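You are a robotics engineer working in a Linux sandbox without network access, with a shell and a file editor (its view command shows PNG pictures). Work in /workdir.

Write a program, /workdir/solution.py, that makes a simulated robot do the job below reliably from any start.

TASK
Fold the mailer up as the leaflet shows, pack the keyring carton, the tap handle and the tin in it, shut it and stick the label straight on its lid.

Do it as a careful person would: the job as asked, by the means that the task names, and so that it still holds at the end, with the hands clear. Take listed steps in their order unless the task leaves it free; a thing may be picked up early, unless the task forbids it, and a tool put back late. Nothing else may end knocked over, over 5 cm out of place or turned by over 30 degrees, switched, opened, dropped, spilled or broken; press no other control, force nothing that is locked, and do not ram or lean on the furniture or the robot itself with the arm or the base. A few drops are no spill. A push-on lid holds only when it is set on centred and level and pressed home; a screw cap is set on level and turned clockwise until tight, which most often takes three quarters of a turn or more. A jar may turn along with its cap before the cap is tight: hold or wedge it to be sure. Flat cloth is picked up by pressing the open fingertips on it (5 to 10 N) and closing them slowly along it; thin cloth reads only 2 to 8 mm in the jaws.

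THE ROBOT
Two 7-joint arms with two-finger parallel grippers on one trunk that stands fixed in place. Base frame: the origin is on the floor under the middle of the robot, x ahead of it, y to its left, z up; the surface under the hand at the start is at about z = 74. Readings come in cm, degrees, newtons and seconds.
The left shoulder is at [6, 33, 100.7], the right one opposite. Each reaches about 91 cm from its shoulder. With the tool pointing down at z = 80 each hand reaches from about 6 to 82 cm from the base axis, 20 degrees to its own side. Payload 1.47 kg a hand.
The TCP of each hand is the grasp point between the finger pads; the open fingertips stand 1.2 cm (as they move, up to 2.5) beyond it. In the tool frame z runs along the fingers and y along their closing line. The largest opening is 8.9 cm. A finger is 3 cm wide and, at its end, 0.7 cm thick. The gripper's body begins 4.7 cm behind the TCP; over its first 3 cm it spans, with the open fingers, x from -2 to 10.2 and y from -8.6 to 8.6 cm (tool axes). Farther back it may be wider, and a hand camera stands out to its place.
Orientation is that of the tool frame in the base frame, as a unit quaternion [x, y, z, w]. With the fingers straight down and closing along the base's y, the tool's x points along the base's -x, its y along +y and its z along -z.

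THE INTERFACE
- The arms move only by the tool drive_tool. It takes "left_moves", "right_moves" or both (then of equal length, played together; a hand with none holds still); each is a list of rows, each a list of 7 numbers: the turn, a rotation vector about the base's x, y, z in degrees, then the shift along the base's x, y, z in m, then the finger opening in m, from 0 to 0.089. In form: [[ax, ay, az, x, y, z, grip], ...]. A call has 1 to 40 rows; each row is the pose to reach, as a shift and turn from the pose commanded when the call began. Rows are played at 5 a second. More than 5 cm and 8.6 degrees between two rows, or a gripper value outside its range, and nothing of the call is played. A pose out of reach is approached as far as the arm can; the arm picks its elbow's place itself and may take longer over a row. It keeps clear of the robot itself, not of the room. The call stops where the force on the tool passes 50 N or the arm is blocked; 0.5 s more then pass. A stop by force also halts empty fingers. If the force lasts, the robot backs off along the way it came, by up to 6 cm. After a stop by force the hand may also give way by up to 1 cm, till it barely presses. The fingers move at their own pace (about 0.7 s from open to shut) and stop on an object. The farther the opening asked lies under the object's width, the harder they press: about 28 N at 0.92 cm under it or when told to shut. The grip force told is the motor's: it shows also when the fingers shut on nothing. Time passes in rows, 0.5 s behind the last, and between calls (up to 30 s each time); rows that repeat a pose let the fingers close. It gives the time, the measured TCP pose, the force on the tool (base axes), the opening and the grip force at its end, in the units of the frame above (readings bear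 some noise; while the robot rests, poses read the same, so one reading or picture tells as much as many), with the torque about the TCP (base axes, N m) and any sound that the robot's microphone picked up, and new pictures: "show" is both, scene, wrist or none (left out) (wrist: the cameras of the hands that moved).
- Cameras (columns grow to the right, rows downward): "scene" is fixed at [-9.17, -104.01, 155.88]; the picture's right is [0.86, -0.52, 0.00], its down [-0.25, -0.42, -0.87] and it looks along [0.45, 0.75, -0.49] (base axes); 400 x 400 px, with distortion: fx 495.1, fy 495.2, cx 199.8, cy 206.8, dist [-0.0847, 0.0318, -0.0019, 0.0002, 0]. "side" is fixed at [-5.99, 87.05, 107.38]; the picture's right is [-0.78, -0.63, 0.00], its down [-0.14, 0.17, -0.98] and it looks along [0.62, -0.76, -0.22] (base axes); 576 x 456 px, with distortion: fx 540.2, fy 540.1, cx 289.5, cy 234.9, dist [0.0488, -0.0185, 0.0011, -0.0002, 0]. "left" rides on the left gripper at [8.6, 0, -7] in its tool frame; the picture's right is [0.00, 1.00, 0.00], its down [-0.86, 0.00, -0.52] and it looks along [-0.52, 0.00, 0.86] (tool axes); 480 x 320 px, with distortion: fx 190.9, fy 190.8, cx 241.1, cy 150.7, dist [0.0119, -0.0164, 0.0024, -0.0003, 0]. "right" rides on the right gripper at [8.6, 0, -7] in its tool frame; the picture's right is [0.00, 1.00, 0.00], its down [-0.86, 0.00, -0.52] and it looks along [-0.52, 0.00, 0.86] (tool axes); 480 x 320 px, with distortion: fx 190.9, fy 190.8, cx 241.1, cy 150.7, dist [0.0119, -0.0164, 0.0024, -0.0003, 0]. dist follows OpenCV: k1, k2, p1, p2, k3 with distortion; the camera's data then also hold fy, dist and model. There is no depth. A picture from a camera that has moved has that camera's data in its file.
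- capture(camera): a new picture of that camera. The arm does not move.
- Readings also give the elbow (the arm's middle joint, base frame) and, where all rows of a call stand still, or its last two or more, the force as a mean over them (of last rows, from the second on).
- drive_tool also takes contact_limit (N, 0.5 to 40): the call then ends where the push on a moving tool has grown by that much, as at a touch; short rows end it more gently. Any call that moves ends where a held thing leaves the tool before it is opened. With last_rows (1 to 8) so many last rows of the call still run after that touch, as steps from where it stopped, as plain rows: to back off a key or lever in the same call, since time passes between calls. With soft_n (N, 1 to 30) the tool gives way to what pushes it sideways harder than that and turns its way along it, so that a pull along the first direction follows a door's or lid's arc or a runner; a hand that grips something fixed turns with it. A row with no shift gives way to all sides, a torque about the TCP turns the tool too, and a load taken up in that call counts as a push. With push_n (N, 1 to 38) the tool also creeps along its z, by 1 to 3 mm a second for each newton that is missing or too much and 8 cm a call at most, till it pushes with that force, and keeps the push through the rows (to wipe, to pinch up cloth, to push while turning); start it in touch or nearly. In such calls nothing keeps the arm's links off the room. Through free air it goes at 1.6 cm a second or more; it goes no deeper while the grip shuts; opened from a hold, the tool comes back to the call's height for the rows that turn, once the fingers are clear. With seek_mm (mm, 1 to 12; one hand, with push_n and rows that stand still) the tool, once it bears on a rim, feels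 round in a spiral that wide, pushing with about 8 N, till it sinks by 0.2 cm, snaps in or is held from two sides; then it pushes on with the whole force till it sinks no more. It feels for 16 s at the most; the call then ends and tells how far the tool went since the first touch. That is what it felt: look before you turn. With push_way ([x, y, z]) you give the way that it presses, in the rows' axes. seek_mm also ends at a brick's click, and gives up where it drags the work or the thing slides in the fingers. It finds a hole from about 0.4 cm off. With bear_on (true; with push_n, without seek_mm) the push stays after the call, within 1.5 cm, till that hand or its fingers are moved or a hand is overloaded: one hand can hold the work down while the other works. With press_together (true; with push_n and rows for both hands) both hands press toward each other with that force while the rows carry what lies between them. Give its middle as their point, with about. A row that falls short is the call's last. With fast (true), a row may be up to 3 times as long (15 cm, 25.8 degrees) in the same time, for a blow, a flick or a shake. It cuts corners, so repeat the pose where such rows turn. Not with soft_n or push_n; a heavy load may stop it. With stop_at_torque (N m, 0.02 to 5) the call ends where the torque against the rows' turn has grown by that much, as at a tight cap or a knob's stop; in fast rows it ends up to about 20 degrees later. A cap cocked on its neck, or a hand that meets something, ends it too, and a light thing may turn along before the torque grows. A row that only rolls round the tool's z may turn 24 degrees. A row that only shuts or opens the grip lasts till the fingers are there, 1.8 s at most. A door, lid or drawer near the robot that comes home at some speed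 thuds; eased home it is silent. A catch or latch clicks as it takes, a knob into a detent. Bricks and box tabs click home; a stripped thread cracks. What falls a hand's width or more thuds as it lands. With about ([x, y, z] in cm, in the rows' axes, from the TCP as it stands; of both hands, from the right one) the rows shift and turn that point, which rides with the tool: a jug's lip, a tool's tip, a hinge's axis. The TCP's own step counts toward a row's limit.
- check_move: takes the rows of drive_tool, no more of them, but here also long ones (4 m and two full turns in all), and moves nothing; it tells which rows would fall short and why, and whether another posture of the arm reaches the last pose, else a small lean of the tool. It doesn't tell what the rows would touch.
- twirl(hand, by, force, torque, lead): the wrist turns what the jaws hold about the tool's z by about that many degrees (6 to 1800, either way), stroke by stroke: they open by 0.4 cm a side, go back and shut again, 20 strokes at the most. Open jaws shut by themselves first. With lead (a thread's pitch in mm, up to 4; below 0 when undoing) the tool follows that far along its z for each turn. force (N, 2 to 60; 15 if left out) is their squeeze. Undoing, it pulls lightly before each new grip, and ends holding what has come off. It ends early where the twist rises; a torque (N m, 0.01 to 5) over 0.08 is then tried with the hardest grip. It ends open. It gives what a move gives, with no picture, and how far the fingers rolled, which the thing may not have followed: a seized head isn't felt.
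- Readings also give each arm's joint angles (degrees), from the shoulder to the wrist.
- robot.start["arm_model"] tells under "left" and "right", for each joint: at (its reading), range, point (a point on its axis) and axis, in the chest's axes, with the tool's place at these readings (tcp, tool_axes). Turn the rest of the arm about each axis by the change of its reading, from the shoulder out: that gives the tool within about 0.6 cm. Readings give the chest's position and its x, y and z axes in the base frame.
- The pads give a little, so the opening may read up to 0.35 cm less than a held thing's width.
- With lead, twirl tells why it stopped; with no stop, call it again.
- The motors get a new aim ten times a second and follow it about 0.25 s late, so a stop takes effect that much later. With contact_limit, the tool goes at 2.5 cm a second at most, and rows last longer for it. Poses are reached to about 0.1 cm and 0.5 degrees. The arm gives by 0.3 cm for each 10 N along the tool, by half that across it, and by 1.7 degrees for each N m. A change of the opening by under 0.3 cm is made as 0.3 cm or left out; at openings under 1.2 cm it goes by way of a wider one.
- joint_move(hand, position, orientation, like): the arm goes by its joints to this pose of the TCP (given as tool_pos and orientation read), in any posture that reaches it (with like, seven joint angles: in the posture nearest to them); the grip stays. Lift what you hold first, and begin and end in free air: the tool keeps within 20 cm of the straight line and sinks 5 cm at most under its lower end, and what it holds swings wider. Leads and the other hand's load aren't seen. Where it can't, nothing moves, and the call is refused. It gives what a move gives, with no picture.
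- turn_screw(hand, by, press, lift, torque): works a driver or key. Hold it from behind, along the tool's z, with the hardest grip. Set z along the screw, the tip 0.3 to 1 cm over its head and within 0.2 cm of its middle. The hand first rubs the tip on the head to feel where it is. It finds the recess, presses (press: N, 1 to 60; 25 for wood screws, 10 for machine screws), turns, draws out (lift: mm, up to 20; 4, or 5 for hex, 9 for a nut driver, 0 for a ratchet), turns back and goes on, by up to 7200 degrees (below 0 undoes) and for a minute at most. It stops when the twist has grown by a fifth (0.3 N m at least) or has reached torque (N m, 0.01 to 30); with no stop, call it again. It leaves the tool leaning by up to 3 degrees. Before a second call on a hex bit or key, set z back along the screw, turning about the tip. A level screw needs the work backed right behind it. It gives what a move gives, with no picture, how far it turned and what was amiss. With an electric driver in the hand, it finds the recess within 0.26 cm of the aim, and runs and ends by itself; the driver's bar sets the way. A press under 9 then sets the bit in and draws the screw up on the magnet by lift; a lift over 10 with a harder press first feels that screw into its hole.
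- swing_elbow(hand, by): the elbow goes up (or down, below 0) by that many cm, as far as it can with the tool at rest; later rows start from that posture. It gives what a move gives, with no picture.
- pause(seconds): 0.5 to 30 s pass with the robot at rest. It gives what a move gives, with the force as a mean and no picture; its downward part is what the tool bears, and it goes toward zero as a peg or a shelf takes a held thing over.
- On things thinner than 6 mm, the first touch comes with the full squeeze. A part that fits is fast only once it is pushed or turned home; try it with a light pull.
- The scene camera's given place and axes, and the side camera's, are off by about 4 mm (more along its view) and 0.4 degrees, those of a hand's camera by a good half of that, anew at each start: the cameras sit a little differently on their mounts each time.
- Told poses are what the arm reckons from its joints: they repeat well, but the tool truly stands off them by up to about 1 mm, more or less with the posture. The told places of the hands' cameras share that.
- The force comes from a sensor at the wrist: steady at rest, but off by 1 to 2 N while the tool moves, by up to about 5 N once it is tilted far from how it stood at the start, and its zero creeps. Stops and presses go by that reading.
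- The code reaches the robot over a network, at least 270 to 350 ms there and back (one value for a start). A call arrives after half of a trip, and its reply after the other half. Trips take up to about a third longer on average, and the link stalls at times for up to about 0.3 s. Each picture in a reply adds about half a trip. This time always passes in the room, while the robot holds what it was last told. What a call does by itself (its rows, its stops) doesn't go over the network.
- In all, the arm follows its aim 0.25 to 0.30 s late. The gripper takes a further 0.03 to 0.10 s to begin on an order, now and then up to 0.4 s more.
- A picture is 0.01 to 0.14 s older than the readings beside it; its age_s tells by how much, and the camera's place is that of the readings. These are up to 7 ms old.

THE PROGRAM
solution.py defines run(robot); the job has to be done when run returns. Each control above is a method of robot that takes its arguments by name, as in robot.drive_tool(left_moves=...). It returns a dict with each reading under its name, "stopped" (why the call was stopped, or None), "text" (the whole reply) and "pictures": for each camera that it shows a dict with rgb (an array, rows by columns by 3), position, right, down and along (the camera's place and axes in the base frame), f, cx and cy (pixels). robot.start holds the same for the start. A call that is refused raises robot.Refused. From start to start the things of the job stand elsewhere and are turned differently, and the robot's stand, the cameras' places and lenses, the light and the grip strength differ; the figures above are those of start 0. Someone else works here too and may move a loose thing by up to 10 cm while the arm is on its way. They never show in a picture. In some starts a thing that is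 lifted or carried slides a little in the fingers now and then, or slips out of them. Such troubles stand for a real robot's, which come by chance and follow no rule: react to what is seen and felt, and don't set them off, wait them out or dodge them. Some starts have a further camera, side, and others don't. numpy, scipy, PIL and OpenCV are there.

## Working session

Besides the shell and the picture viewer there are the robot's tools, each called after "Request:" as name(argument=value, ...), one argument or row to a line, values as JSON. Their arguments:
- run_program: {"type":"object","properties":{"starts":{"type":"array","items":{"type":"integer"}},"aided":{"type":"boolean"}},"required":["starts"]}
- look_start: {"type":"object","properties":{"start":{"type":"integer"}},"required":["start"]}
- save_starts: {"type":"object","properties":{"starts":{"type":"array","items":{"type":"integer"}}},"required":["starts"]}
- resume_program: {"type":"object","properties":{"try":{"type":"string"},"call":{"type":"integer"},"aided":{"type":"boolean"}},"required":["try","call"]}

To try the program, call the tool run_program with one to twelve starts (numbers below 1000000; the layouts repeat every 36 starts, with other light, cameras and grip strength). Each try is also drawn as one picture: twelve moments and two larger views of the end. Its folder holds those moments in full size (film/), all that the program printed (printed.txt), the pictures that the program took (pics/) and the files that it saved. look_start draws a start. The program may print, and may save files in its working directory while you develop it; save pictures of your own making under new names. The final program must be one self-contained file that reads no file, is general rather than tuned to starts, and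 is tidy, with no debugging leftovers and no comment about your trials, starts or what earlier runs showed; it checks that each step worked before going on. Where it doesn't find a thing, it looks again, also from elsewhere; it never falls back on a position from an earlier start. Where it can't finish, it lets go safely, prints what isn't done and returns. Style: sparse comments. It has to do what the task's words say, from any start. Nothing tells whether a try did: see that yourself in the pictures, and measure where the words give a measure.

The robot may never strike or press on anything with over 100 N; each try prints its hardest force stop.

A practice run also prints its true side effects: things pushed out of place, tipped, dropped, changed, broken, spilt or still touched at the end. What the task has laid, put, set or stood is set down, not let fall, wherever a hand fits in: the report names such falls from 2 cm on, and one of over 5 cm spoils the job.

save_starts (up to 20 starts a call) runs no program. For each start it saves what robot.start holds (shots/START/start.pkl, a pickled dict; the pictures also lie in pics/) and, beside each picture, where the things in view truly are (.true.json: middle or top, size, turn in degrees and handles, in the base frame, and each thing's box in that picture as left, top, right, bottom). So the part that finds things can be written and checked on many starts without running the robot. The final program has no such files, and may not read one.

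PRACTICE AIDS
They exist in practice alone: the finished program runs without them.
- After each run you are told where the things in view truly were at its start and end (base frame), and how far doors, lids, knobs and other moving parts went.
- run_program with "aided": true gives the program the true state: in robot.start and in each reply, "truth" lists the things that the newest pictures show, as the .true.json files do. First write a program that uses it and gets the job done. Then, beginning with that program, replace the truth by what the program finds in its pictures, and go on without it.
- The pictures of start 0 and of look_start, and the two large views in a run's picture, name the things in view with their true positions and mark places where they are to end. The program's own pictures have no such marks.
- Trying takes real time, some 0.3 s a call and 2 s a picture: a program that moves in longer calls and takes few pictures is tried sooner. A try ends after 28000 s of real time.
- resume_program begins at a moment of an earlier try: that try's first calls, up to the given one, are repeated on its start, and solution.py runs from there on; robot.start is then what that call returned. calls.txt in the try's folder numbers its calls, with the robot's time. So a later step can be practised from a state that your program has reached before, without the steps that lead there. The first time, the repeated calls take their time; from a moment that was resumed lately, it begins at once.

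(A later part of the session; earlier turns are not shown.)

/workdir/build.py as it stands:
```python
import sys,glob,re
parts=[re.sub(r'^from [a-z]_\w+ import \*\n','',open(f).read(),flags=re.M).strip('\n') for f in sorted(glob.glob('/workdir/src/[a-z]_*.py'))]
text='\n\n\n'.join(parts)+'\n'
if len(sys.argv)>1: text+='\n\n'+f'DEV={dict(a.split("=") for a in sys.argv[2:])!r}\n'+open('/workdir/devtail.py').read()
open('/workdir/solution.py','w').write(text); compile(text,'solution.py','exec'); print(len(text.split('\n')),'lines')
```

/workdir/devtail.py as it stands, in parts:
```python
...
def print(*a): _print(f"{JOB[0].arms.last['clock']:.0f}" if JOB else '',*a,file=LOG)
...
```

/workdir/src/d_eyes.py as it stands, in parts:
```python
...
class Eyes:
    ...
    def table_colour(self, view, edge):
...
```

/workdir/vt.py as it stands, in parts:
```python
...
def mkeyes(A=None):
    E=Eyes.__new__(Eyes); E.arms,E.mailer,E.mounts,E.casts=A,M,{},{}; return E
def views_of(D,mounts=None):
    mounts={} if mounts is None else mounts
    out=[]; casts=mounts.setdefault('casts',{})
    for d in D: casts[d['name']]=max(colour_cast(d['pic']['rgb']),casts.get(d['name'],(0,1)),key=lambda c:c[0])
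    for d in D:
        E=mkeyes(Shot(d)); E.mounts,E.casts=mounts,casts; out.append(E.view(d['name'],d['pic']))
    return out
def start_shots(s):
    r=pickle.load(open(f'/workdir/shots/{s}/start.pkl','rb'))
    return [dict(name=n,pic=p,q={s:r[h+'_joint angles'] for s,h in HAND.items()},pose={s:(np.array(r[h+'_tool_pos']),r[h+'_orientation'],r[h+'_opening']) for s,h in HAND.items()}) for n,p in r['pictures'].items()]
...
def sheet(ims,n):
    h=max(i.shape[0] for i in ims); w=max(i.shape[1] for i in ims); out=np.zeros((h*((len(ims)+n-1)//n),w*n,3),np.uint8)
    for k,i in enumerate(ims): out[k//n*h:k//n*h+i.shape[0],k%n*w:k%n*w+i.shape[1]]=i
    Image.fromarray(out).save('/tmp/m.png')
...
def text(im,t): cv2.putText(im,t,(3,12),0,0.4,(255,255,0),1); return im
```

```bash
cd /workdir; (python3 fake2.py 9 35 3 > /tmp/fake.txt 2>&1 &) ; python3 - <<'E'
from vt import *
E=mkeyes(); ims=[]
for s in range(576,596):
    D=[d for d in start_shots(s) if d['name'] in('left','right')]; V=views_of(D); o=[]
    for d,v in zip(D,V):
        c=E.table_colour(v,42); o.append(None if c is None else (np.exp(c)-10).round().astype(int).tolist())
        if d['name']=='left': ims.append(text(cv2.resize(d['pic']['rgb'],(288,192)),str(s)))
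    print(s,s%36,o)
sheet(ims,5)
E
```

```text
576 0 [[160, 147, 120], [152, 141, 119]]
577 1 [[147, 136, 112], [162, 150, 125]]
578 2 [[146, 133, 110], [153, 141, 118]]
579 3 [[203, 190, 158], [197, 183, 153]]
580 4 [[180, 165, 136], [180, 168, 141]]
581 5 [[141, 128, 105], [121, 110, 91]]
582 6 [[171, 156, 130], [193, 179, 152]]
583 7 [[157, 145, 120], [174, 161, 135]]
584 8 [[152, 139, 115], [192, 177, 149]]
585 9 [[182, 167, 139], [182, 168, 141]]
586 10 [[132, 119, 99], [146, 134, 111]]
587 11 [[99, 90, 77], [104, 95, 81]]
588 12 [[134, 122, 100], [147, 134, 112]]
589 13 [[178, 166, 138], [193, 179, 149]]
590 14 [[175, 164, 136], [186, 173, 144]]
591 15 [[189, 175, 143], [179, 164, 137]]
592 16 [[150, 137, 113], [143, 130, 106]]
593 17 [[151, 138, 115], [149, 137, 115]]
594 18 [[133, 120, 99], [146, 132, 111]]
595 19 [[173, 160, 131], [208, 194, 159]]
```

View /tmp/m.png

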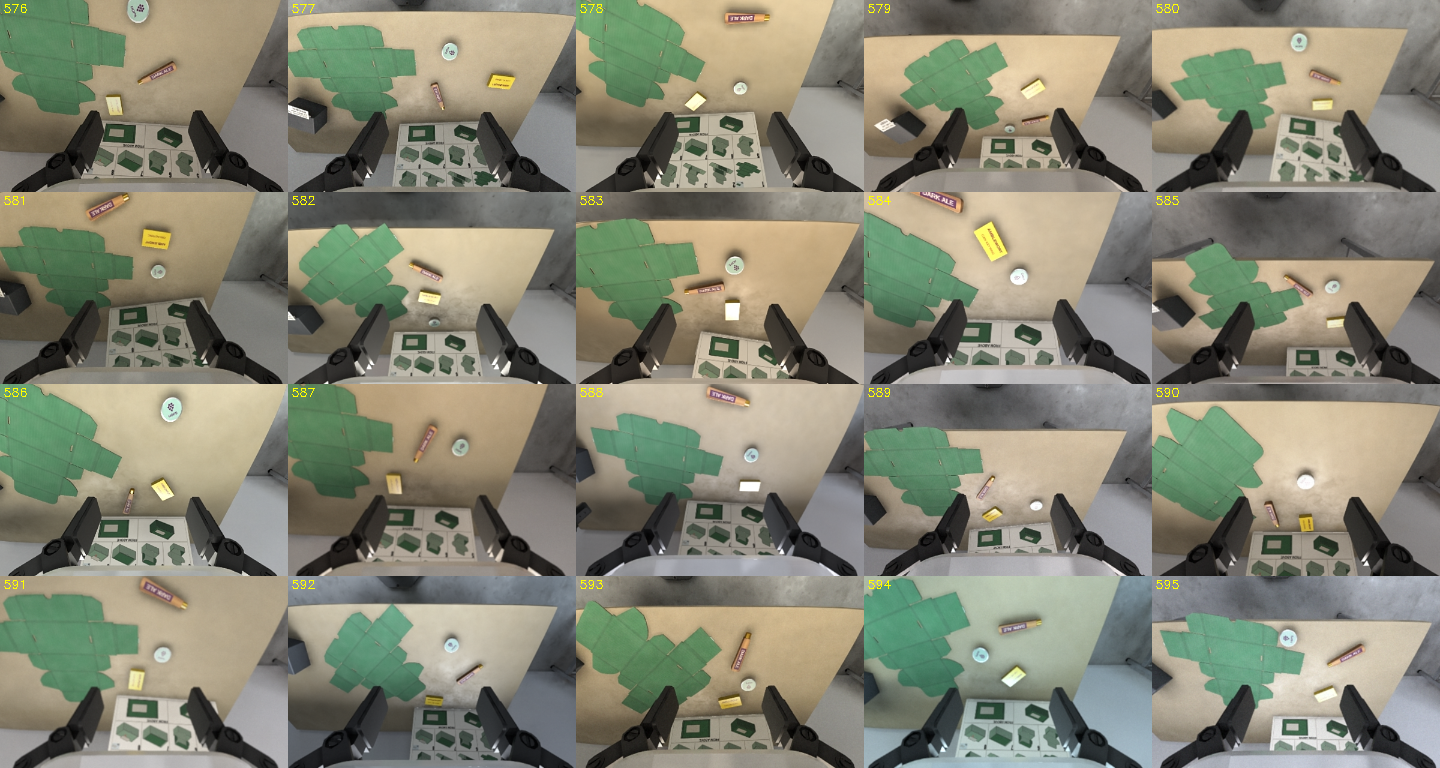

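```bash
cd /workdir; sleep 75; cat /tmp/fake.txt; python3 build.py dev look=0 items=0 fetch=1
```

```text
9 T1005 jm11 cpu34 [50,12,5]1r10 S S S S (30, 0) {}
35 T1010 jm22 cpu31 [49,10,5]1r10 S S S (88, 40) (88, 0) {}
2076 lines
```

Request:
run_program(
  starts=[45,503,587,594,579,590,593,597,611,591,588,592],
  aided=true,
)

```text
start 45: the program ran to its end; ended at 1297 s after 598 calls; force stops 1, the hardest at 50 N; side effects: none; picture: runs/079_start45/film.png
truly, at the start (base frame, cm): mailer middle [68.9, 0.5, 74.1], turned 110.0 degrees; keyring carton middle [74.9, 39.1, 74.8], turned -81.0 degrees; mailer inside top [68.5, 0.4, 74.3], turned 110.0 degrees; tap handle middle [55.7, 21.9, 74.9], turned 49.0 degrees; tin middle [55.7, 34.2, 74.9], turned 52.0 degrees; label middle [60.6, -31.8, 81.6], turned -76.0 degrees; mailer tuck flap middle [45.4, -7.9, 74.1], turned to -0.0 degrees (shut 90.0, open 0.0); mailer lid middle [52.9, -5.2, 74.1], turned to -0.0 degrees (shut 90.0, open 0.0); mailer right lid wing middle [49.4, 4.9, 74.1], turned to 0.0 degrees (shut 90.0, open 0.0); mailer left lid wing middle [56.6, -15.2, 74.1], turned to 0.0 degrees (shut 90.0, open 0.0); mailer back wall middle [60.8, -2.4, 74.1], turned to -0.0 degrees (shut 90.0, open 0.0); mailer right back ear middle [57.2, 8.3, 74.1], turned to 0.0 degrees (shut 90.0, open 0.0); mailer left back ear middle [64.8, -12.9, 74.1], turned to 0.0 degrees (shut 90.0, open 0.0); label feeder middle [66.5, -30.2, 77.7], turned -76.0 degrees; mailer right outer wall middle [64.6, 12.5, 74.1], turned to -0.0 degrees (shut 90.0, open 0.0); mailer right inner wall middle [62.1, 19.5, 74.1], turned to -0.0 degrees (shut 90.0, open 0.0)
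truly, at the end (base frame, cm): mailer middle [50.0, 12.4, 74.1], turned -83.0 degrees; keyring carton middle [50.7, 12.1, 75.1], turned -173.0 degrees; mailer inside top [50.4, 12.4, 74.3], turned -83.0 degrees; tap handle middle [49.3, 12.3, 78.7], turned 99.0 degrees; tin middle [49.7, 12.2, 76.9], turned 51.0 degrees; label middle [50.3, 10.1, 80.9], turned -82.0 degrees; mailer left wall top middle [48.9, 21.3, 80.9], turned to 91.8 degrees (shut 90.0, open 0.0); mailer right wall top middle [51.1, 3.4, 80.9], turned to 91.7 degrees (shut 90.0, open 0.0); mailer left front ear middle [46.0, 21.0, 77.4], turned to 89.5 degrees (shut 90.0, open 0.0); mailer right front ear middle [48.2, 3.1, 77.4], turned to 89.5 degrees (shut 90.0, open 0.0); mailer left outer wall middle [48.9, 21.7, 77.6], turned to 89.6 degrees (shut 90.0, open 0.0); mailer left lid wing middle [49.2, 20.5, 78.2], turned to 90.9 degrees (shut 90.0, open 0.0); mailer right outer wall middle [51.2, 3.1, 77.6], turned to 89.6 degrees (shut 90.0, open 0.0); mailer right lid wing middle [51.2, 4.3, 78.2], turned to 90.9 degrees (shut 90.0, open 0.0); mailer left inner wall middle [49.0, 20.9, 77.6], turned to 87.6 degrees (shut 90.0, open 0.0); mailer right inner wall middle [51.1, 3.8, 77.6], turned to 87.7 degrees (shut 90.0, open 0.0)
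truly, parts that move: mailer tuck flap turns from 90 (shut) to 0 (open) degrees: -0 at the start, -0 to 114.7 on the way, 88.1 at the end; mailer lid turns from 90 (shut) to 0 (open) degrees: -0 at the start, -3.8 to 91.5 on the way, 91.5 at the end; mailer right lid wing turns from 90 (shut) to 0 (open) degrees: 0 at the start, 0 to 165.2 on the way, 90.9 at the end; mailer left lid wing turns from 90 (shut) to 0 (open) degrees: 0 at the start, 0 to 165.4 on the way, 90.9 at the end; mailer back wall turns from 90 (shut) to 0 (open) degrees: -0 at the start, -0.1 to 161.1 on the way, 91.1 at the end; mailer right back ear turns from 90 (shut) to 0 (open) degrees: 0 at the start, -73.7 to 159.3 on the way, 89.5 at the end; mailer left back ear turns from 90 (shut) to 0 (open) degrees: 0 at the start, -73.2 to 164.5 on the way, 89.5 at the end; mailer right outer wall turns from 90 (shut) to 0 (open) degrees: -0 at the start, -0.7 to 90.4 on the way, 89.6 at the end
1297 The mailer is packed, shut and labelled.

start 503: the program ran to its end; ended at 1319 s after 601 calls; force stops 0; side effects: none; picture: runs/079_start503/film.png
truly, at the start (base frame, cm): mailer middle [56.0, -12.9, 74.1], turned -102.0 degrees; keyring carton middle [74.3, 12.4, 74.8], turned -136.0 degrees; mailer inside top [56.4, -13.0, 74.3], turned -102.0 degrees; tap handle middle [55.4, 22.2, 74.9], turned -75.0 degrees; tin middle [46.3, 15.3, 74.9], turned 63.0 degrees; label middle [71.9, -47.3, 81.6], turned -51.0 degrees; mailer right front ear middle [45.5, -22.2, 74.1], turned to -0.0 degrees (shut 90.0, open 0.0); mailer right outer wall middle [53.4, -25.4, 74.1], turned to -0.0 degrees (shut 90.0, open 0.0); mailer right wall top middle [52.6, -29.1,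 74.1], turned to -0.0 degrees (shut 90.0, open 0.0); mailer right inner wall middle [51.8, -32.6, 74.1], turned to -0.0 degrees (shut 90.0, open 0.0); mailer front wall middle [47.7, -11.2, 74.1], turned to 0.0 degrees (shut 90.0, open 0.0); mailer right back ear middle [61.9, -25.7, 74.1], turned to 0.0 degrees (shut 90.0, open 0.0); mailer back wall middle [64.4, -14.7, 74.1], turned to -0.0 degrees (shut 90.0, open 0.0); mailer right lid wing middle [70.3, -26.9, 74.1], turned to 0.0 degrees (shut 90.0, open 0.0); mailer left front ear middle [50.1, -0.2, 74.1], turned to -0.0 degrees (shut 90.0, open 0.0); mailer left outer wall middle [58.6, -0.5, 74.1], turned to -0.0 degrees (shut 90.0, open 0.0)
truly, at the end (base frame, cm): mailer middle [52.1, 11.2, 74.1], turned -32.0 degrees; keyring carton middle [52.3, 11.8, 75.1], turned -121.0 degrees; mailer inside top [52.3, 11.6, 74.3], turned -32.0 degrees; tap handle middle [51.4, 10.6, 78.7], turned -36.0 degrees; tin middle [51.8, 10.9, 76.9], turned 115.0 degrees; label middle [54.4, 10.1, 80.9], turned -32.0 degrees; mailer left wall top middle [44.5, 16.0, 80.9], turned to 91.0 degrees (shut 90.0, open 0.0); mailer left back ear middle [46.0, 18.4, 77.4], turned to 89.5 degrees (shut 90.0, open 0.0); mailer left outer wall middle [44.2, 16.2, 77.6], turned to 89.6 degrees (shut 90.0, open 0.0); mailer left lid wing middle [45.3, 15.8, 78.2], turned to 89.6 degrees (shut 90.0, open 0.0); mailer left inner wall middle [44.8, 15.8, 77.6], turned to 88.4 degrees (shut 90.0, open 0.0); mailer right wall top middle [59.8, 6.4, 80.9], turned to 91.6 degrees (shut 90.0, open 0.0); mailer left front ear middle [42.9, 13.5, 77.4], turned to 89.5 degrees (shut 90.0, open 0.0); mailer right front ear middle [58.2, 4.0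, 77.4], turned to 89.5 degrees (shut 90.0, open 0.0); mailer right lid wing middle [59.1, 7.1, 78.2], turned to 91.7 degrees (shut 90.0, open 0.0); mailer right outer wall middle [60.1, 6.2, 77.6], turned to 89.6 degrees (shut 90.0, open 0.0)
truly, parts that move: mailer right front ear turns from 90 (shut) to 0 (open) degrees: -0 at the start, -0 to 172 on the way, 89.5 at the end; mailer right outer wall turns from 90 (shut) to 0 (open) degrees: -0 at the start, -0.2 to 90.4 on the way, 89.6 at the end; mailer right wall top turns from 90 (shut) to 0 (open) degrees: -0 at the start, -1 to 97 on the way, 91.6 at the end; mailer right inner wall turns from 90 (shut) to 0 (open) degrees: -0 at the start, -0 to 108.4 on the way, 87.7 at the end; mailer front wall turns from 90 (shut) to 0 (open) degrees: 0 at the start, 0 to 130.9 on the way, 89.3 at the end; mailer right back ear turns from 90 (shut) to 0 (open) degrees: 0 at the start, -73.4 to 159.8 on the way, 89.5 at the end; mailer back wall turns from 90 (shut) to 0 (open) degrees: -0 at the start, -0 to 161 on the way, 91.1 at the end; mailer right lid wing turns from 90 (shut) to 0 (open) degrees: 0 at the start, 0 to 166.5 on the way, 91.7 at the end
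1319 The mailer is packed, shut and labelled.

start 587: the program ran to its end; ended at 1150 s after 525 calls; force stops 0; side effects: none; picture: runs/079_start587/film.png
truly, at the start (base frame, cm): mailer middle [41.1, 7.0, 74.1], turned -99.0 degrees; keyring carton middle [61.5, 28.3, 74.8], turned -3.0 degrees; mailer inside top [41.5, 6.9, 74.3], turned -99.0 degrees; tap handle middle [46.3, 40.0, 74.9], turned 150.0 degrees; tin middle [46.9, 51.6, 74.9], turned 59.0 degrees; label middle [51.4, -24.9, 81.6], turned -122.0 degrees; mailer right back ear middle [47.7, -5.4, 74.1], turned to 0.0 degrees (shut 90.0, open 0.0); mailer right outer wall middle [39.2, -5.6, 74.1], turned to -0.0 degrees (shut 90.0, open 0.0); mailer right wall top middle [38.6, -9.3, 74.1], turned to -0.0 degrees (shut 90.0, open 0.0); mailer right lid wing middle [56.2, -6.1, 74.1], turned to 0.0 degrees (shut 90.0, open 0.0); mailer right inner wall middle [38.1, -12.9, 74.1], turned to -0.0 degrees (shut 90.0, open 0.0); mailer back wall middle [49.6, 5.7, 74.1], turned to -0.0 degrees (shut 90.0, open 0.0); mailer right front ear middle [31.1, -2.8, 74.1], turned to -0.0 degrees (shut 90.0, open 0.0); mailer lid middle [57.9, 4.4, 74.1], turned to -0.0 degrees (shut 90.0, open 0.0); mailer left inner wall middle [44.2, 26.9, 74.1], turned to -0.0 degrees (shut 90.0, open 0.0); mailer front wall middle [32.7, 8.3, 74.1], turned to 0.0 degrees (shut 90.0, open 0.0)
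truly, at the end (base frame, cm): mailer middle [45.4, 14.8, 74.1], turned -94.0 degrees; keyring carton middle [46.1, 14.4, 75.1], turned -4.0 degrees; mailer inside top [45.8, 14.8, 74.3], turned -94.0 degrees; tap handle middle [45.1, 14.4, 78.7], turned 89.0 degrees; tin middle [45.2, 14.3, 76.9], turned 61.0 degrees; label middle [45.4, 12.5, 80.9], turned -94.0 degrees; mailer left wall top middle [46.0, 23.8, 80.9], turned to 92.0 degrees (shut 90.0, open 0.0); mailer right wall top middle [44.8, 5.8, 81.0], turned to 90.1 degrees (shut 90.0, open 0.0); mailer left front ear middle [43.1, 24.0, 77.4], turned to 89.5 degrees (shut 90.0, open 0.0); mailer left outer wall middle [46.0, 24.2, 77.6], turned to 89.6 degrees (shut 90.0, open 0.0); mailer right front ear middle [41.9, 6.0, 77.4], turned to 89.4 degrees (shut 90.0, open 0.0); mailer left lid wing middle [46.1, 22.8, 78.2], turned to 94.1 degrees (shut 90.0, open 0.0); mailer left inner wall middle [46.0, 23.4, 77.6], turned to 87.4 degrees (shut 90.0, open 0.0); mailer right outer wall middle [44.8, 5.5, 77.6], turned to 89.6 degrees (shut 90.0, open 0.0); mailer right lid wing middle [45.1, 6.7, 78.2], turned to 91.5 degrees (shut 90.0, open 0.0); mailer right inner wall middle [44.8, 6.2, 77.6], turned to 89.3 degrees (shut 90.0, open 0.0)
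truly, parts that move: mailer right back ear turns from 90 (shut) to 0 (open) degrees: 0 at the start, -59.6 to 159.7 on the way, 89.5 at the end; mailer right outer wall turns from 90 (shut) to 0 (open) degrees: -0 at the start, -0.7 to 90.4 on the way, 89.6 at the end; mailer right wall top turns from 90 (shut) to 0 (open) degrees: -0 at the start, -1 to 99.2 on the way, 90.1 at the end; mailer right lid wing turns from 90 (shut) to 0 (open) degrees: 0 at the start, 0 to 166.5 on the way, 91.5 at the end; mailer right inner wall turns from 90 (shut) to 0 (open) degrees: -0 at the start, -0 to 108.8 on the way, 89.3 at the end; mailer back wall turns from 90 (shut) to 0 (open) degrees: -0 at the start, -0 to 156.7 on the way, 91.1 at the end; mailer right front ear turns from 90 (shut) to 0 (open) degrees: -0 at the start, -0 to 170.3 on the way, 89.4 at the end; mailer lid turns from 90 (shut) to 0 (open) degrees: -0 at the start, -4 to 91.5 on the way, 91.5 at the end
1150 The mailer is packed, shut and labelled.

start 594: the program ran to its end; ended at 1222 s after 541 calls; force stops 0; side effects: none; picture: runs/079_start594/film.png
truly, at the start (base frame, cm): mailer middle [43.9, 7.8, 74.1], turned -75.0 degrees; keyring carton middle [60.9, 45.2, 74.8], turned -44.0 degrees; mailer inside top [44.3, 7.9, 74.3], turned -75.0 degrees; tap handle middle [42.2, 46.8, 74.9], turned -79.0 degrees; tin middle [51.5, 33.9, 74.9], turned -31.0 degrees; label middle [56.8, -15.5, 81.6], turned -107.0 degrees; mailer right outer wall middle [47.2, -4.5, 74.1], turned to -0.0 degrees (shut 90.0, open 0.0); mailer right back ear middle [55.0, -0.8, 74.1], turned to 0.0 degrees (shut 90.0, open 0.0); mailer back wall middle [52.1, 10.1, 74.1], turned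 to -0.0 degrees (shut 90.0, open 0.0); mailer right wall top middle [48.2, -8.1, 74.1], turned to -0.0 degrees (shut 90.0, open 0.0); mailer right front ear middle [38.7, -5.2, 74.1], turned to -0.0 degrees (shut 90.0, open 0.0); mailer front wall middle [35.7, 5.6, 74.1], turned to 0.0 degrees (shut 90.0, open 0.0); mailer right inner wall middle [49.2, -11.6, 74.1], turned to -0.0 degrees (shut 90.0, open 0.0); mailer right lid wing middle [63.0, 2.0, 74.1], turned to 0.0 degrees (shut 90.0, open 0.0); mailer lid middle [60.2, 12.3, 74.1], turned to -0.0 degrees (shut 90.0, open 0.0); mailer left outer wall middle [40.5, 20.1, 74.1], turned to -0.0 degrees (shut 90.0, open 0.0)
truly, at the end (base frame, cm): mailer middle [43.3, 16.6, 74.1], turned -111.0 degrees; keyring carton middle [43.9, 16.2, 75.1], turned -22.0 degrees; mailer inside top [43.7, 16.4, 74.3], turned -111.0 degrees; tap handle middle [42.8, 16.8, 78.7], turned -114.0 degrees; tin middle [43.1, 16.7, 76.9], turned -32.0 degrees; label middle [42.8, 14.5, 80.9], turned -112.0 degrees; mailer right wall top middle [40.1, 8.1, 80.9], turned to 91.1 degrees (shut 90.0, open 0.0); mailer left wall top middle [46.6, 25.0, 80.9], turned to 91.0 degrees (shut 90.0, open 0.0); mailer right lid wing middle [40.5, 8.8, 78.2], turned to 89.5 degrees (shut 90.0, open 0.0); mailer right outer wall middle [39.9, 7.8, 77.6], turned to 89.6 degrees (shut 90.0, open 0.0); mailer right front ear middle [37.3, 9.2, 77.4], turned to 89.5 degrees (shut 90.0, open 0.0); mailer right inner wall middle [40.2, 8.5, 77.6], turned to 88.3 degrees (shut 90.0, open 0.0); mailer right back ear middle [42.7, 7.1, 77.4], turned to 89.5 degrees (shut 90.0, open 0.0); mailer left front ear middle [43.8, 26.0, 77.4], turned to 89.5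 degrees (shut 90.0, open 0.0); mailer left outer wall middle [46.7, 25.3, 77.6], turned to 89.6 degrees (shut 90.0, open 0.0); mailer left lid wing middle [46.4, 24.1, 78.2], turned to 91.9 degrees (shut 90.0, open 0.0)
truly, parts that move: mailer right outer wall turns from 90 (shut) to 0 (open) degrees: -0 at the start, -0.6 to 90.4 on the way, 89.6 at the end; mailer right back ear turns from 90 (shut) to 0 (open) degrees: 0 at the start, -68.7 to 159.9 on the way, 89.5 at the end; mailer back wall turns from 90 (shut) to 0 (open) degrees: -0 at the start, -0 to 159.6 on the way, 91.1 at the end; mailer right wall top turns from 90 (shut) to 0 (open) degrees: -0 at the start, -0.8 to 99 on the way, 91.1 at the end; mailer right front ear turns from 90 (shut) to 0 (open) degrees: -0 at the start, -0 to 171 on the way, 89.5 at the end; mailer front wall turns from 90 (shut) to 0 (open) degrees: 0 at the start, 0 to 132.2 on the way, 89.3 at the end; mailer right inner wall turns from 90 (shut) to 0 (open) degrees: -0 at the start, -0 to 108.6 on the way, 88.3 at the end; mailer right lid wing turns from 90 (shut) to 0 (open) degrees: 0 at the start, 0 to 162.7 on the way, 89.5 at the end
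1222 The mailer is packed, shut and labelled.

start 579: the program ran to its end; ended at 1125 s after 533 calls; force stops 0; side effects: none; picture: runs/079_start579/film.png
truly, at the start (base frame, cm): mailer middle [57.7, 13.0, 74.1], turned -64.0 degrees; keyring carton middle [60.6, 46.0, 74.8], turned 128.0 degrees; mailer inside top [58.0, 13.2, 74.3], turned -64.0 degrees; tap handle middle [77.8, 49.0, 74.9], turned -71.0 degrees; tin middle [83.6, 36.9, 74.9], turned -82.0 degrees; label middle [74.5, -15.8, 81.6], turned -63.0 degrees; mailer right front ear middle [55.1, -0.8, 74.1], turned to -0.0 degrees (shut 90.0, open 0.0); mailer front wall middle [50.0, 9.2, 74.1], turned to 0.0 degrees (shut 90.0, open 0.0); mailer right outer wall middle [63.3, 1.6, 74.1], turned to -0.0 degrees (shut 90.0, open 0.0); mailer right wall top middle [65.0, -1.8, 74.1], turned to -0.0 degrees (shut 90.0, open 0.0); mailer left front ear middle [45.1, 19.4, 74.1], turned to -0.0 degrees (shut 90.0, open 0.0); mailer right inner wall middle [66.6, -5.0, 74.1], turned to -0.0 degrees (shut 90.0, open 0.0); mailer left inner wall middle [48.7, 31.1, 74.1], turned to -0.0 degrees (shut 90.0, open 0.0); mailer right back ear middle [70.2, 6.6, 74.1], turned to 0.0 degrees (shut 90.0, open 0.0); mailer left wall top middle [50.4, 27.8, 74.1], turned to -0.0 degrees (shut 90.0, open 0.0); mailer left outer wall middle [52.0, 24.4, 74.1], turned to -0.0 degrees (shut 90.0, open 0.0)
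truly, at the end (base frame, cm): mailer middle [48.4, 12.1, 74.1], turned -89.0 degrees; keyring carton middle [48.9, 11.9, 75.1], turned -179.0 degrees; mailer inside top [48.8, 12.1, 74.3], turned -89.0 degrees; tap handle middle [47.8, 12.1, 78.7], turned -93.0 degrees; tin middle [48.1, 11.9, 76.9], turned -80.0 degrees; label middle [48.8, 10.3, 80.9], turned -89.0 degrees; mailer left wall top middle [48.2, 21.2, 80.9], turned to 91.3 degrees (shut 90.0, open 0.0); mailer right wall top middle [48.6, 3.1, 80.9], turned to 92.4 degrees (shut 90.0, open 0.0); mailer left front ear middle [45.3, 21.1, 77.4], turned to 89.4 degrees (shut 90.0, open 0.0); mailer right front ear middle [45.7, 3.1, 77.4], turned to 89.5 degrees (shut 90.0, open 0.0); mailer left outer wall middle [48.2, 21.5, 77.6], turned to 89.6 degrees (shut 90.0, open 0.0); mailer right outer wall middle [48.6, 2.8, 77.6], turned to 89.6 degrees (shut 90.0, open 0.0); mailer left lid wing middle [48.4, 20.2, 78.2], turned to 92.4 degrees (shut 90.0, open 0.0); mailer left inner wall middle [48.2, 20.8, 77.6], turned to 88.1 degrees (shut 90.0, open 0.0); mailer right lid wing middle [48.8, 4.1, 78.2], turned to 93.8 degrees (shut 90.0, open 0.0); mailer right inner wall middle [48.6, 3.5, 77.6], turned to 87.0 degrees (shut 90.0, open 0.0)
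truly, parts that move: mailer right front ear turns from 90 (shut) to 0 (open) degrees: -0 at the start, -0 to 169.5 on the way, 89.5 at the end; mailer front wall turns from 90 (shut) to 0 (open) degrees: 0 at the start, -0.1 to 132.7 on the way, 89.3 at the end; mailer right outer wall turns from 90 (shut) to 0 (open) degrees: -0 at the start, -1 to 90.4 on the way, 89.6 at the end; mailer right wall top turns from 90 (shut) to 0 (open) degrees: -0 at the start, -0.9 to 99.1 on the way, 92.4 at the end; mailer left front ear turns from 90 (shut) to 0 (open) degrees: -0 at the start, -0 to 169.2 on the way, 89.4 at the end; mailer right inner wall turns from 90 (shut) to 0 (open) degrees: -0 at the start, -0 to 110.1 on the way, 87 at the end; mailer left inner wall turns from 90 (shut) to 0 (open) degrees: -0 at the start, -0 to 108.5 on the way, 88.1 at the end; mailer right back ear turns from 90 (shut) to 0 (open) degrees: 0 at the start, -67.9 to 162.2 on the way, 89.5 at the end
1125 The mailer is packed, shut and labelled.

start 590: the program ran to its end; ended at 1263 s after 582 calls; force stops 1, the hardest at 50 N; side effects: none; picture: runs/079_start590/film.png
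truly, at the start (base frame, cm): mailer middle [60.3, -15.7, 74.1], turned 41.0 degrees; keyring carton middle [77.4, 22.9, 74.8], turned 8.0 degrees; mailer inside top [60.0, -15.4, 74.3], turned 41.0 degrees; tap handle middle [72.6, 10.0, 74.9], turned -169.0 degrees; tin middle [57.0, 21.7, 74.9], turned -34.0 degrees; label middle [56.0, -44.5, 81.6], turned -90.0 degrees; mailer tuck flap middle [44.1, 3.3, 74.1], turned to -0.0 degrees (shut 90.0, open 0.0); mailer left back ear middle [46.3, -16.6, 74.1], turned to 0.0 degrees (shut 90.0, open 0.0); mailer right lid wing middle [57.4, 4.1, 74.1], turned to 0.0 degrees (shut 90.0, open 0.0); mailer left wall top middle [47.8, -26.4, 74.1], turned to -0.0 degrees (shut 90.0, open 0.0); mailer left inner wall middle [45.0, -28.8, 74.1], turned to -0.0 degrees (shut 90.0, open 0.0); mailer left outer wall middle [50.6, -24.0, 74.1], turned to -0.0 degrees (shut 90.0, open 0.0); mailer left lid wing middle [41.2, -9.8, 74.1], turned to 0.0 degrees (shut 90.0, open 0.0); mailer lid middle [49.3, -2.8, 74.1], turned to -0.0 degrees (shut 90.0, open 0.0); mailer back wall middle [54.7, -9.2, 74.1], turned to -0.0 degrees (shut 90.0, open 0.0); mailer left front ear middle [57.2, -29.4, 74.1], turned to -0.0 degrees (shut 90.0, open 0.0)
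truly, at the end (base frame, cm): mailer middle [43.9, -4.2, 74.1], turned -89.0 degrees; keyring carton middle [44.3, -3.6, 75.1], turned 1.0 degrees; mailer inside top [44.3, -4.2, 74.3], turned -89.0 degrees; tap handle middle [43.1, -3.8, 78.7], turned -94.0 degrees; tin middle [43.6, -3.7, 76.9], turned -30.0 degrees; label middle [44.0, -6.2, 80.9], turned -89.0 degrees; mailer right wall top middle [44.2, -13.2, 80.9], turned to 92.3 degrees (shut 90.0, open 0.0); mailer left wall top middle [43.7, 4.8, 80.9], turned to 91.7 degrees (shut 90.0, open 0.0); mailer right front ear middle [41.2, -13.3, 77.4], turned to 89.5 degrees (shut 90.0, open 0.0); mailer left front ear middle [40.8, 4.8, 77.4], turned to 89.5 degrees (shut 90.0, open 0.0); mailer right outer wall middle [44.2, -13.5, 77.6], turned to 89.6 degrees (shut 90.0, open 0.0); mailer left outer wall middle [43.7, 5.2, 77.6], turned to 89.6 degrees (shut 90.0, open 0.0); mailer right lid wing middle [44.3, -12.3, 78.2], turned to 92.3 degrees (shut 90.0, open 0.0); mailer left lid wing middle [43.9, 4.0, 78.2], turned to 89.8 degrees (shut 90.0, open 0.0); mailer right inner wall middle [44.1, -12.8, 77.6], turned to 87.1 degrees (shut 90.0, open 0.0); mailer left inner wall middle [43.7, 4.5, 77.6], turned to 87.7 degrees (shut 90.0, open 0.0)
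truly, parts that move: mailer tuck flap turns from 90 (shut) to 0 (open) degrees: -0 at the start, -0 to 114.4 on the way, 88.1 at the end; mailer left back ear turns from 90 (shut) to 0 (open) degrees: 0 at the start, -78.4 to 159.2 on the way, 89.5 at the end; mailer right lid wing turns from 90 (shut) to 0 (open) degrees: 0 at the start, 0 to 167.7 on the way, 92.3 at the end; mailer left wall top turns from 90 (shut) to 0 (open) degrees: -0 at the start, -1 to 98.9 on the way, 91.7 at the end; mailer left inner wall turns from 90 (shut) to 0 (open) degrees: -0 at the start, -0 to 109.1 on the way, 87.7 at the end; mailer left outer wall turns from 90 (shut) to 0 (open) degrees: -0 at the start, -0.3 to 90.4 on the way, 89.6 at the end; mailer left lid wing turns from 90 (shut) to 0 (open) degrees: 0 at the start, 0 to 163.6 on the way, 89.8 at the end; mailer lid turns from 90 (shut) to 0 (open) degrees: -0 at the start, -3.1 to 91.5 on the way, 91.5 at the end
1263 The mailer is packed, shut and labelled.

start 593: the program ran to its end; ended at 1320 s after 585 calls; force stops 0; side effects: none; picture: runs/079_start593/film.png
truly, at the start (base frame, cm): mailer middle [59.8, 11.5, 74.1], turned 130.0 degrees; keyring carton middle [70.0, 35.8, 74.8], turned 107.0 degrees; mailer inside top [59.5, 11.3, 74.3], turned 130.0 degrees; tap handle middle [48.8, 38.3, 74.9], turned -14.0 degrees; tin middle [60.8, 41.9, 74.9], turned -85.0 degrees; label middle [45.9, -25.1, 81.6], turned -58.0 degrees; mailer right inner wall middle [46.7, 26.9, 74.1], turned to -0.0 degrees (shut 90.0, open 0.0); mailer right wall top middle [49.1, 24.1, 74.1], turned to -0.0 degrees (shut 90.0, open 0.0); mailer lid middle [46.9, 0.5, 74.1], turned to -0.0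 degrees (shut 90.0, open 0.0); mailer right outer wall middle [51.5, 21.2, 74.1], turned to -0.0 degrees (shut 90.0, open 0.0); mailer tuck flap middle [40.8, -4.7, 74.1], turned to -0.0 degrees (shut 90.0, open 0.0); mailer left lid wing middle [53.9, -7.6, 74.1], turned to 0.0 degrees (shut 90.0, open 0.0); mailer right front ear middle [58.8, 25.6, 74.1], turned to -0.0 degrees (shut 90.0, open 0.0); mailer right back ear middle [46.1, 14.7, 74.1], turned to 0.0 degrees (shut 90.0, open 0.0); label feeder middle [51.0, -21.8, 77.7], turned -58.0 degrees; mailer back wall middle [53.2, 6.0, 74.1], turned to -0.0 degrees (shut 90.0, open 0.0)
truly, at the end (base frame, cm): mailer middle [45.3, 21.8, 74.1], turned -93.0 degrees; keyring carton middle [45.8, 21.5, 75.1], turned -3.0 degrees; mailer inside top [45.7, 21.7, 74.3], turned -93.0 degrees; tap handle middle [44.8, 21.6, 78.7], turned -97.0 degrees; tin middle [45.0, 21.5, 76.9], turned -114.0 degrees; label middle [45.7, 19.7, 80.9], turned -93.0 degrees; mailer left wall top middle [45.8, 30.8, 80.9], turned to 91.8 degrees (shut 90.0, open 0.0); mailer right wall top middle [44.8, 12.8, 80.9], turned to 91.2 degrees (shut 90.0, open 0.0); mailer left front ear middle [42.9, 30.9, 77.4], turned to 89.5 degrees (shut 90.0, open 0.0); mailer right front ear middle [41.9, 12.9, 77.4], turned to 89.5 degrees (shut 90.0, open 0.0); mailer left outer wall middle [45.8, 31.1, 77.6], turned to 89.6 degrees (shut 90.0, open 0.0); mailer right outer wall middle [44.8, 12.4, 77.6], turned to 89.6 degrees (shut 90.0, open 0.0); mailer left lid wing middle [46.0, 29.8, 78.2], turned to 92.0 degrees (shut 90.0, open 0.0); mailer right lid wing middle [45.0, 13.7, 78.2], turned to 93.4 degrees (shut 90.0, open 0.0); mailer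 left inner wall middle [45.8, 30.4, 77.6], turned to 87.6 degrees (shut 90.0, open 0.0); mailer right inner wall middle [44.8, 13.1, 77.6], turned to 88.2 degrees (shut 90.0, open 0.0)
truly, parts that move: mailer right inner wall turns from 90 (shut) to 0 (open) degrees: -0 at the start, -0.1 to 109.4 on the way, 88.2 at the end; mailer right wall top turns from 90 (shut) to 0 (open) degrees: -0 at the start, -0.9 to 99.2 on the way, 91.2 at the end; mailer lid turns from 90 (shut) to 0 (open) degrees: -0 at the start, -3.9 to 91.5 on the way, 91.5 at the end; mailer right outer wall turns from 90 (shut) to 0 (open) degrees: -0 at the start, -0.3 to 90.4 on the way, 89.6 at the end; mailer tuck flap turns from 90 (shut) to 0 (open) degrees: -0 at the start, -0 to 117.4 on the way, 88.1 at the end; mailer left lid wing turns from 90 (shut) to 0 (open) degrees: 0 at the start, 0 to 167.4 on the way, 92 at the end; mailer right front ear turns from 90 (shut) to 0 (open) degrees: -0 at the start, -0 to 172 on the way, 89.5 at the end; mailer right back ear turns from 90 (shut) to 0 (open) degrees: 0 at the start, -59.9 to 160.4 on the way, 89.5 at the end
1320 The mailer is packed, shut and labelled.

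start 597: the program ran to its end; ended at 1125 s after 534 calls; force stops 1, the hardest at 50 N; side effects: none; picture: runs/079_start597/film.png
truly, at the start (base frame, cm): mailer middle [61.1, 2.2, 74.1], turned -165.0 degrees; keyring carton middle [76.7, 32.1, 74.8], turned 83.0 degrees; mailer inside top [61.2, 1.8, 74.3], turned -165.0 degrees; tap handle middle [56.7, 27.3, 74.9], turned -171.0 degrees; tin middle [53.8, 19.8, 74.9], turned -113.0 degrees; label middle [48.3, -34.8, 81.6], turned -71.0 degrees; mailer right back ear middle [52.5, -8.9, 74.1], turned to 0.0 degrees (shut 90.0, open 0.0); mailer right lid wing middle [55.2, -16.9, 74.1], turned to 0.0 degrees (shut 90.0, open 0.0); mailer right inner wall middle [41.7, -3.1, 74.1], turned to -0.0 degrees (shut 90.0, open 0.0); mailer right wall top middle [45.2, -2.1, 74.1], turned to -0.0 degrees (shut 90.0, open 0.0); mailer right outer wall middle [48.8, -1.2, 74.1], turned to -0.0 degrees (shut 90.0, open 0.0); label feeder middle [54.1, -32.8, 77.7], turned -71.0 degrees; mailer back wall middle [63.4, -6.1, 74.1], turned to -0.0 degrees (shut 90.0, open 0.0); mailer right front ear middle [48.1, 7.3, 74.1], turned to -0.0 degrees (shut 90.0, open 0.0); mailer lid middle [65.5, -14.2, 74.1], turned to -0.0 degrees (shut 90.0, open 0.0); mailer tuck flap middle [67.6, -21.9, 74.1], turned to -0.0 degrees (shut 90.0, open 0.0)
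truly, at the end (base frame, cm): mailer middle [47.9, 13.4, 74.1], turned -88.0 degrees; keyring carton middle [48.4, 13.6, 75.1], turned 3.0 degrees; mailer inside top [48.3, 13.4, 74.3], turned -88.0 degrees; tap handle middle [47.4, 13.5, 78.7], turned -90.0 degrees; tin middle [47.7, 13.4, 76.9], turned -111.0 degrees; label middle [48.0, 11.5, 80.9], turned -87.0 degrees; mailer left wall top middle [47.5, 22.4, 80.9], turned to 91.3 degrees (shut 90.0, open 0.0); mailer right wall top middle [48.3, 4.4, 80.9], turned to 91.8 degrees (shut 90.0, open 0.0); mailer left front ear middle [44.6, 22.3, 77.4], turned to 89.5 degrees (shut 90.0, open 0.0); mailer right front ear middle [45.4, 4.3, 77.4], turned to 89.5 degrees (shut 90.0, open 0.0); mailer left outer wall middle [47.5, 22.8, 77.6], turned to 89.6 degrees (shut 90.0, open 0.0); mailer right outer wall middle [48.3, 4.1, 77.6], turned to 89.6 degrees (shut 90.0, open 0.0); mailer left lid wing middle [47.8, 21.6, 78.2], turned to 91.5 degrees (shut 90.0, open 0.0); mailer right lid wing middle [48.5, 5.3, 78.2], turned to 91.2 degrees (shut 90.0, open 0.0); mailer left inner wall middle [47.6, 22.0, 77.6], turned to 88.1 degrees (shut 90.0, open 0.0); mailer right inner wall middle [48.3, 4.8, 77.6], turned to 87.6 degrees (shut 90.0, open 0.0)
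truly, parts that move: mailer right back ear turns from 90 (shut) to 0 (open) degrees: 0 at the start, -72.2 to 160.3 on the way, 89.5 at the end; mailer right lid wing turns from 90 (shut) to 0 (open) degrees: 0 at the start, 0 to 166 on the way, 91.2 at the end; mailer right inner wall turns from 90 (shut) to 0 (open) degrees: -0 at the start, -0 to 109.3 on the way, 87.6 at the end; mailer right wall top turns from 90 (shut) to 0 (open) degrees: -0 at the start, -1 to 99 on the way, 91.8 at the end; mailer right outer wall turns from 90 (shut) to 0 (open) degrees: -0 at the start, -0.9 to 90.4 on the way, 89.6 at the end; mailer back wall turns from 90 (shut) to 0 (open) degrees: -0 at the start, -0 to 160.7 on the way, 91.1 at the end; mailer right front ear turns from 90 (shut) to 0 (open) degrees: -0 at the start, -0 to 172 on the way, 89.5 at the end; mailer lid turns from 90 (shut) to 0 (open) degrees: -0 at the start, -3.6 to 91.5 on the way, 91.5 at the end
1125 The mailer is packed, shut and labelled.

start 611: the program ran to its end; ended at 691 s after 317 calls; force stops 0; side effects: none; picture: runs/079_start611/film.png
truly, at the start (base frame, cm): mailer middle [56.0, -12.9, 74.1], turned -102.0 degrees; keyring carton middle [74.3, 12.4, 74.8], turned -136.0 degrees; mailer inside top [56.4, -13.0, 74.3], turned -102.0 degrees; tap handle middle [55.4, 22.2, 74.9], turned -75.0 degrees; tin middle [46.3, 15.3, 74.9], turned 63.0 degrees; label middle [71.9, -47.3, 81.6], turned -51.0 degrees; mailer right inner wall middle [51.8, -32.6, 74.1], turned to -0.0 degrees (shut 90.0, open 0.0); mailer right wall top middle [52.6, -29.1, 74.1], turned to -0.0 degrees (shut 90.0, open 0.0); mailer right outer wall middle [53.4, -25.4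, 74.1], turned to -0.0 degrees (shut 90.0, open 0.0); mailer right front ear middle [45.5, -22.2, 74.1], turned to -0.0 degrees (shut 90.0, open 0.0); mailer right back ear middle [61.9, -25.7, 74.1], turned to 0.0 degrees (shut 90.0, open 0.0); mailer front wall middle [47.7, -11.2, 74.1], turned to 0.0 degrees (shut 90.0, open 0.0); mailer right lid wing middle [70.3, -26.9, 74.1], turned to 0.0 degrees (shut 90.0, open 0.0); mailer back wall middle [64.4, -14.7, 74.1], turned to -0.0 degrees (shut 90.0, open 0.0); mailer left front ear middle [50.1, -0.2, 74.1], turned to -0.0 degrees (shut 90.0, open 0.0); mailer left inner wall middle [60.2, 6.8, 74.1], turned to -0.0 degrees (shut 90.0, open 0.0)
truly, at the end (base frame, cm): mailer middle [51.2, 11.2, 74.1], turned -83.0 degrees; keyring carton middle [67.9, 38.3, 74.8], turned -139.0 degrees; mailer inside top [51.6, 11.2, 74.3], turned -83.0 degrees; tap handle middle [55.4, 42.1, 74.9], turned -75.0 degrees; tin middle [46.4, 44.9, 74.9], turned 63.0 degrees; label middle [71.9, -47.3, 81.6], turned -51.0 degrees; mailer right inner wall middle [52.5, 0.3, 81.4], turned to 73.0 degrees (shut 90.0, open 0.0); mailer right lid wing middle [58.6, 1.3, 85.7], turned to 7.4 degrees (shut 90.0, open 0.0); mailer right wall top middle [52.8, -2.6, 79.6], turned to 32.4 degrees (shut 90.0, open 0.0); mailer left lid wing middle [56.1, 22.5, 85.7], turned to 9.0 degrees (shut 90.0, open 0.0); mailer left front ear middle [43.8, 21.6, 77.2], turned to 0.0 degrees (shut 90.0, open 0.0); mailer right front ear middle [48.3, 1.8, 78.0], turned to 89.9 degrees (shut 90.0, open 0.0); mailer right outer wall middle [52.6, -0.3, 76.7], turned to 49.0 degrees (shut 90.0, open 0.0); mailer left inner wall middle [48.9, 31.2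, 74.2], turned to 0.1 degrees (shut 90.0, open 0.0); mailer tuck flap middle [57.6, 11.9, 93.8], turned to -0.0 degrees (shut 90.0, open 0.0); mailer left wall top middle [49.3, 27.5, 74.2], turned to -0.2 degrees (shut 90.0, open 0.0)
truly, parts that move: mailer right inner wall turns from 90 (shut) to 0 (open) degrees: -0 at the start, -0 to 122.6 on the way, 73 at the end; mailer right wall top turns from 90 (shut) to 0 (open) degrees: -0 at the start, -1 to 58.8 on the way, 32.4 at the end; mailer right outer wall turns from 90 (shut) to 0 (open) degrees: -0 at the start, -1.3 to 90.4 on the way, 49 at the end; mailer right front ear turns from 90 (shut) to 0 (open) degrees: -0 at the start, -0 to 171.6 on the way, 89.9 at the end; mailer right back ear turns from 90 (shut) to 0 (open) degrees: 0 at the start, -70.8 to 161 on the way, 89.2 at the end; mailer front wall turns from 90 (shut) to 0 (open) degrees: 0 at the start, 0 to 131.7 on the way, 71.4 at the end; mailer right lid wing turns from 90 (shut) to 0 (open) degrees: 0 at the start, 0 to 7.4 on the way, 7.4 at the end; mailer back wall turns from 90 (shut) to 0 (open) degrees: -0 at the start, -0 to 160.3 on the way, 78.3 at the end
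691 Stopped, because the crease ('inner', -1) doesn't stay bent. Not done: folding the mailer, packing, shutting the lid, labelling.

start 591: the program ran to its end; ended at 1112 s after 492 calls; force stops 1, the hardest at 50 N; side effects: none; picture: runs/079_start591/film.png
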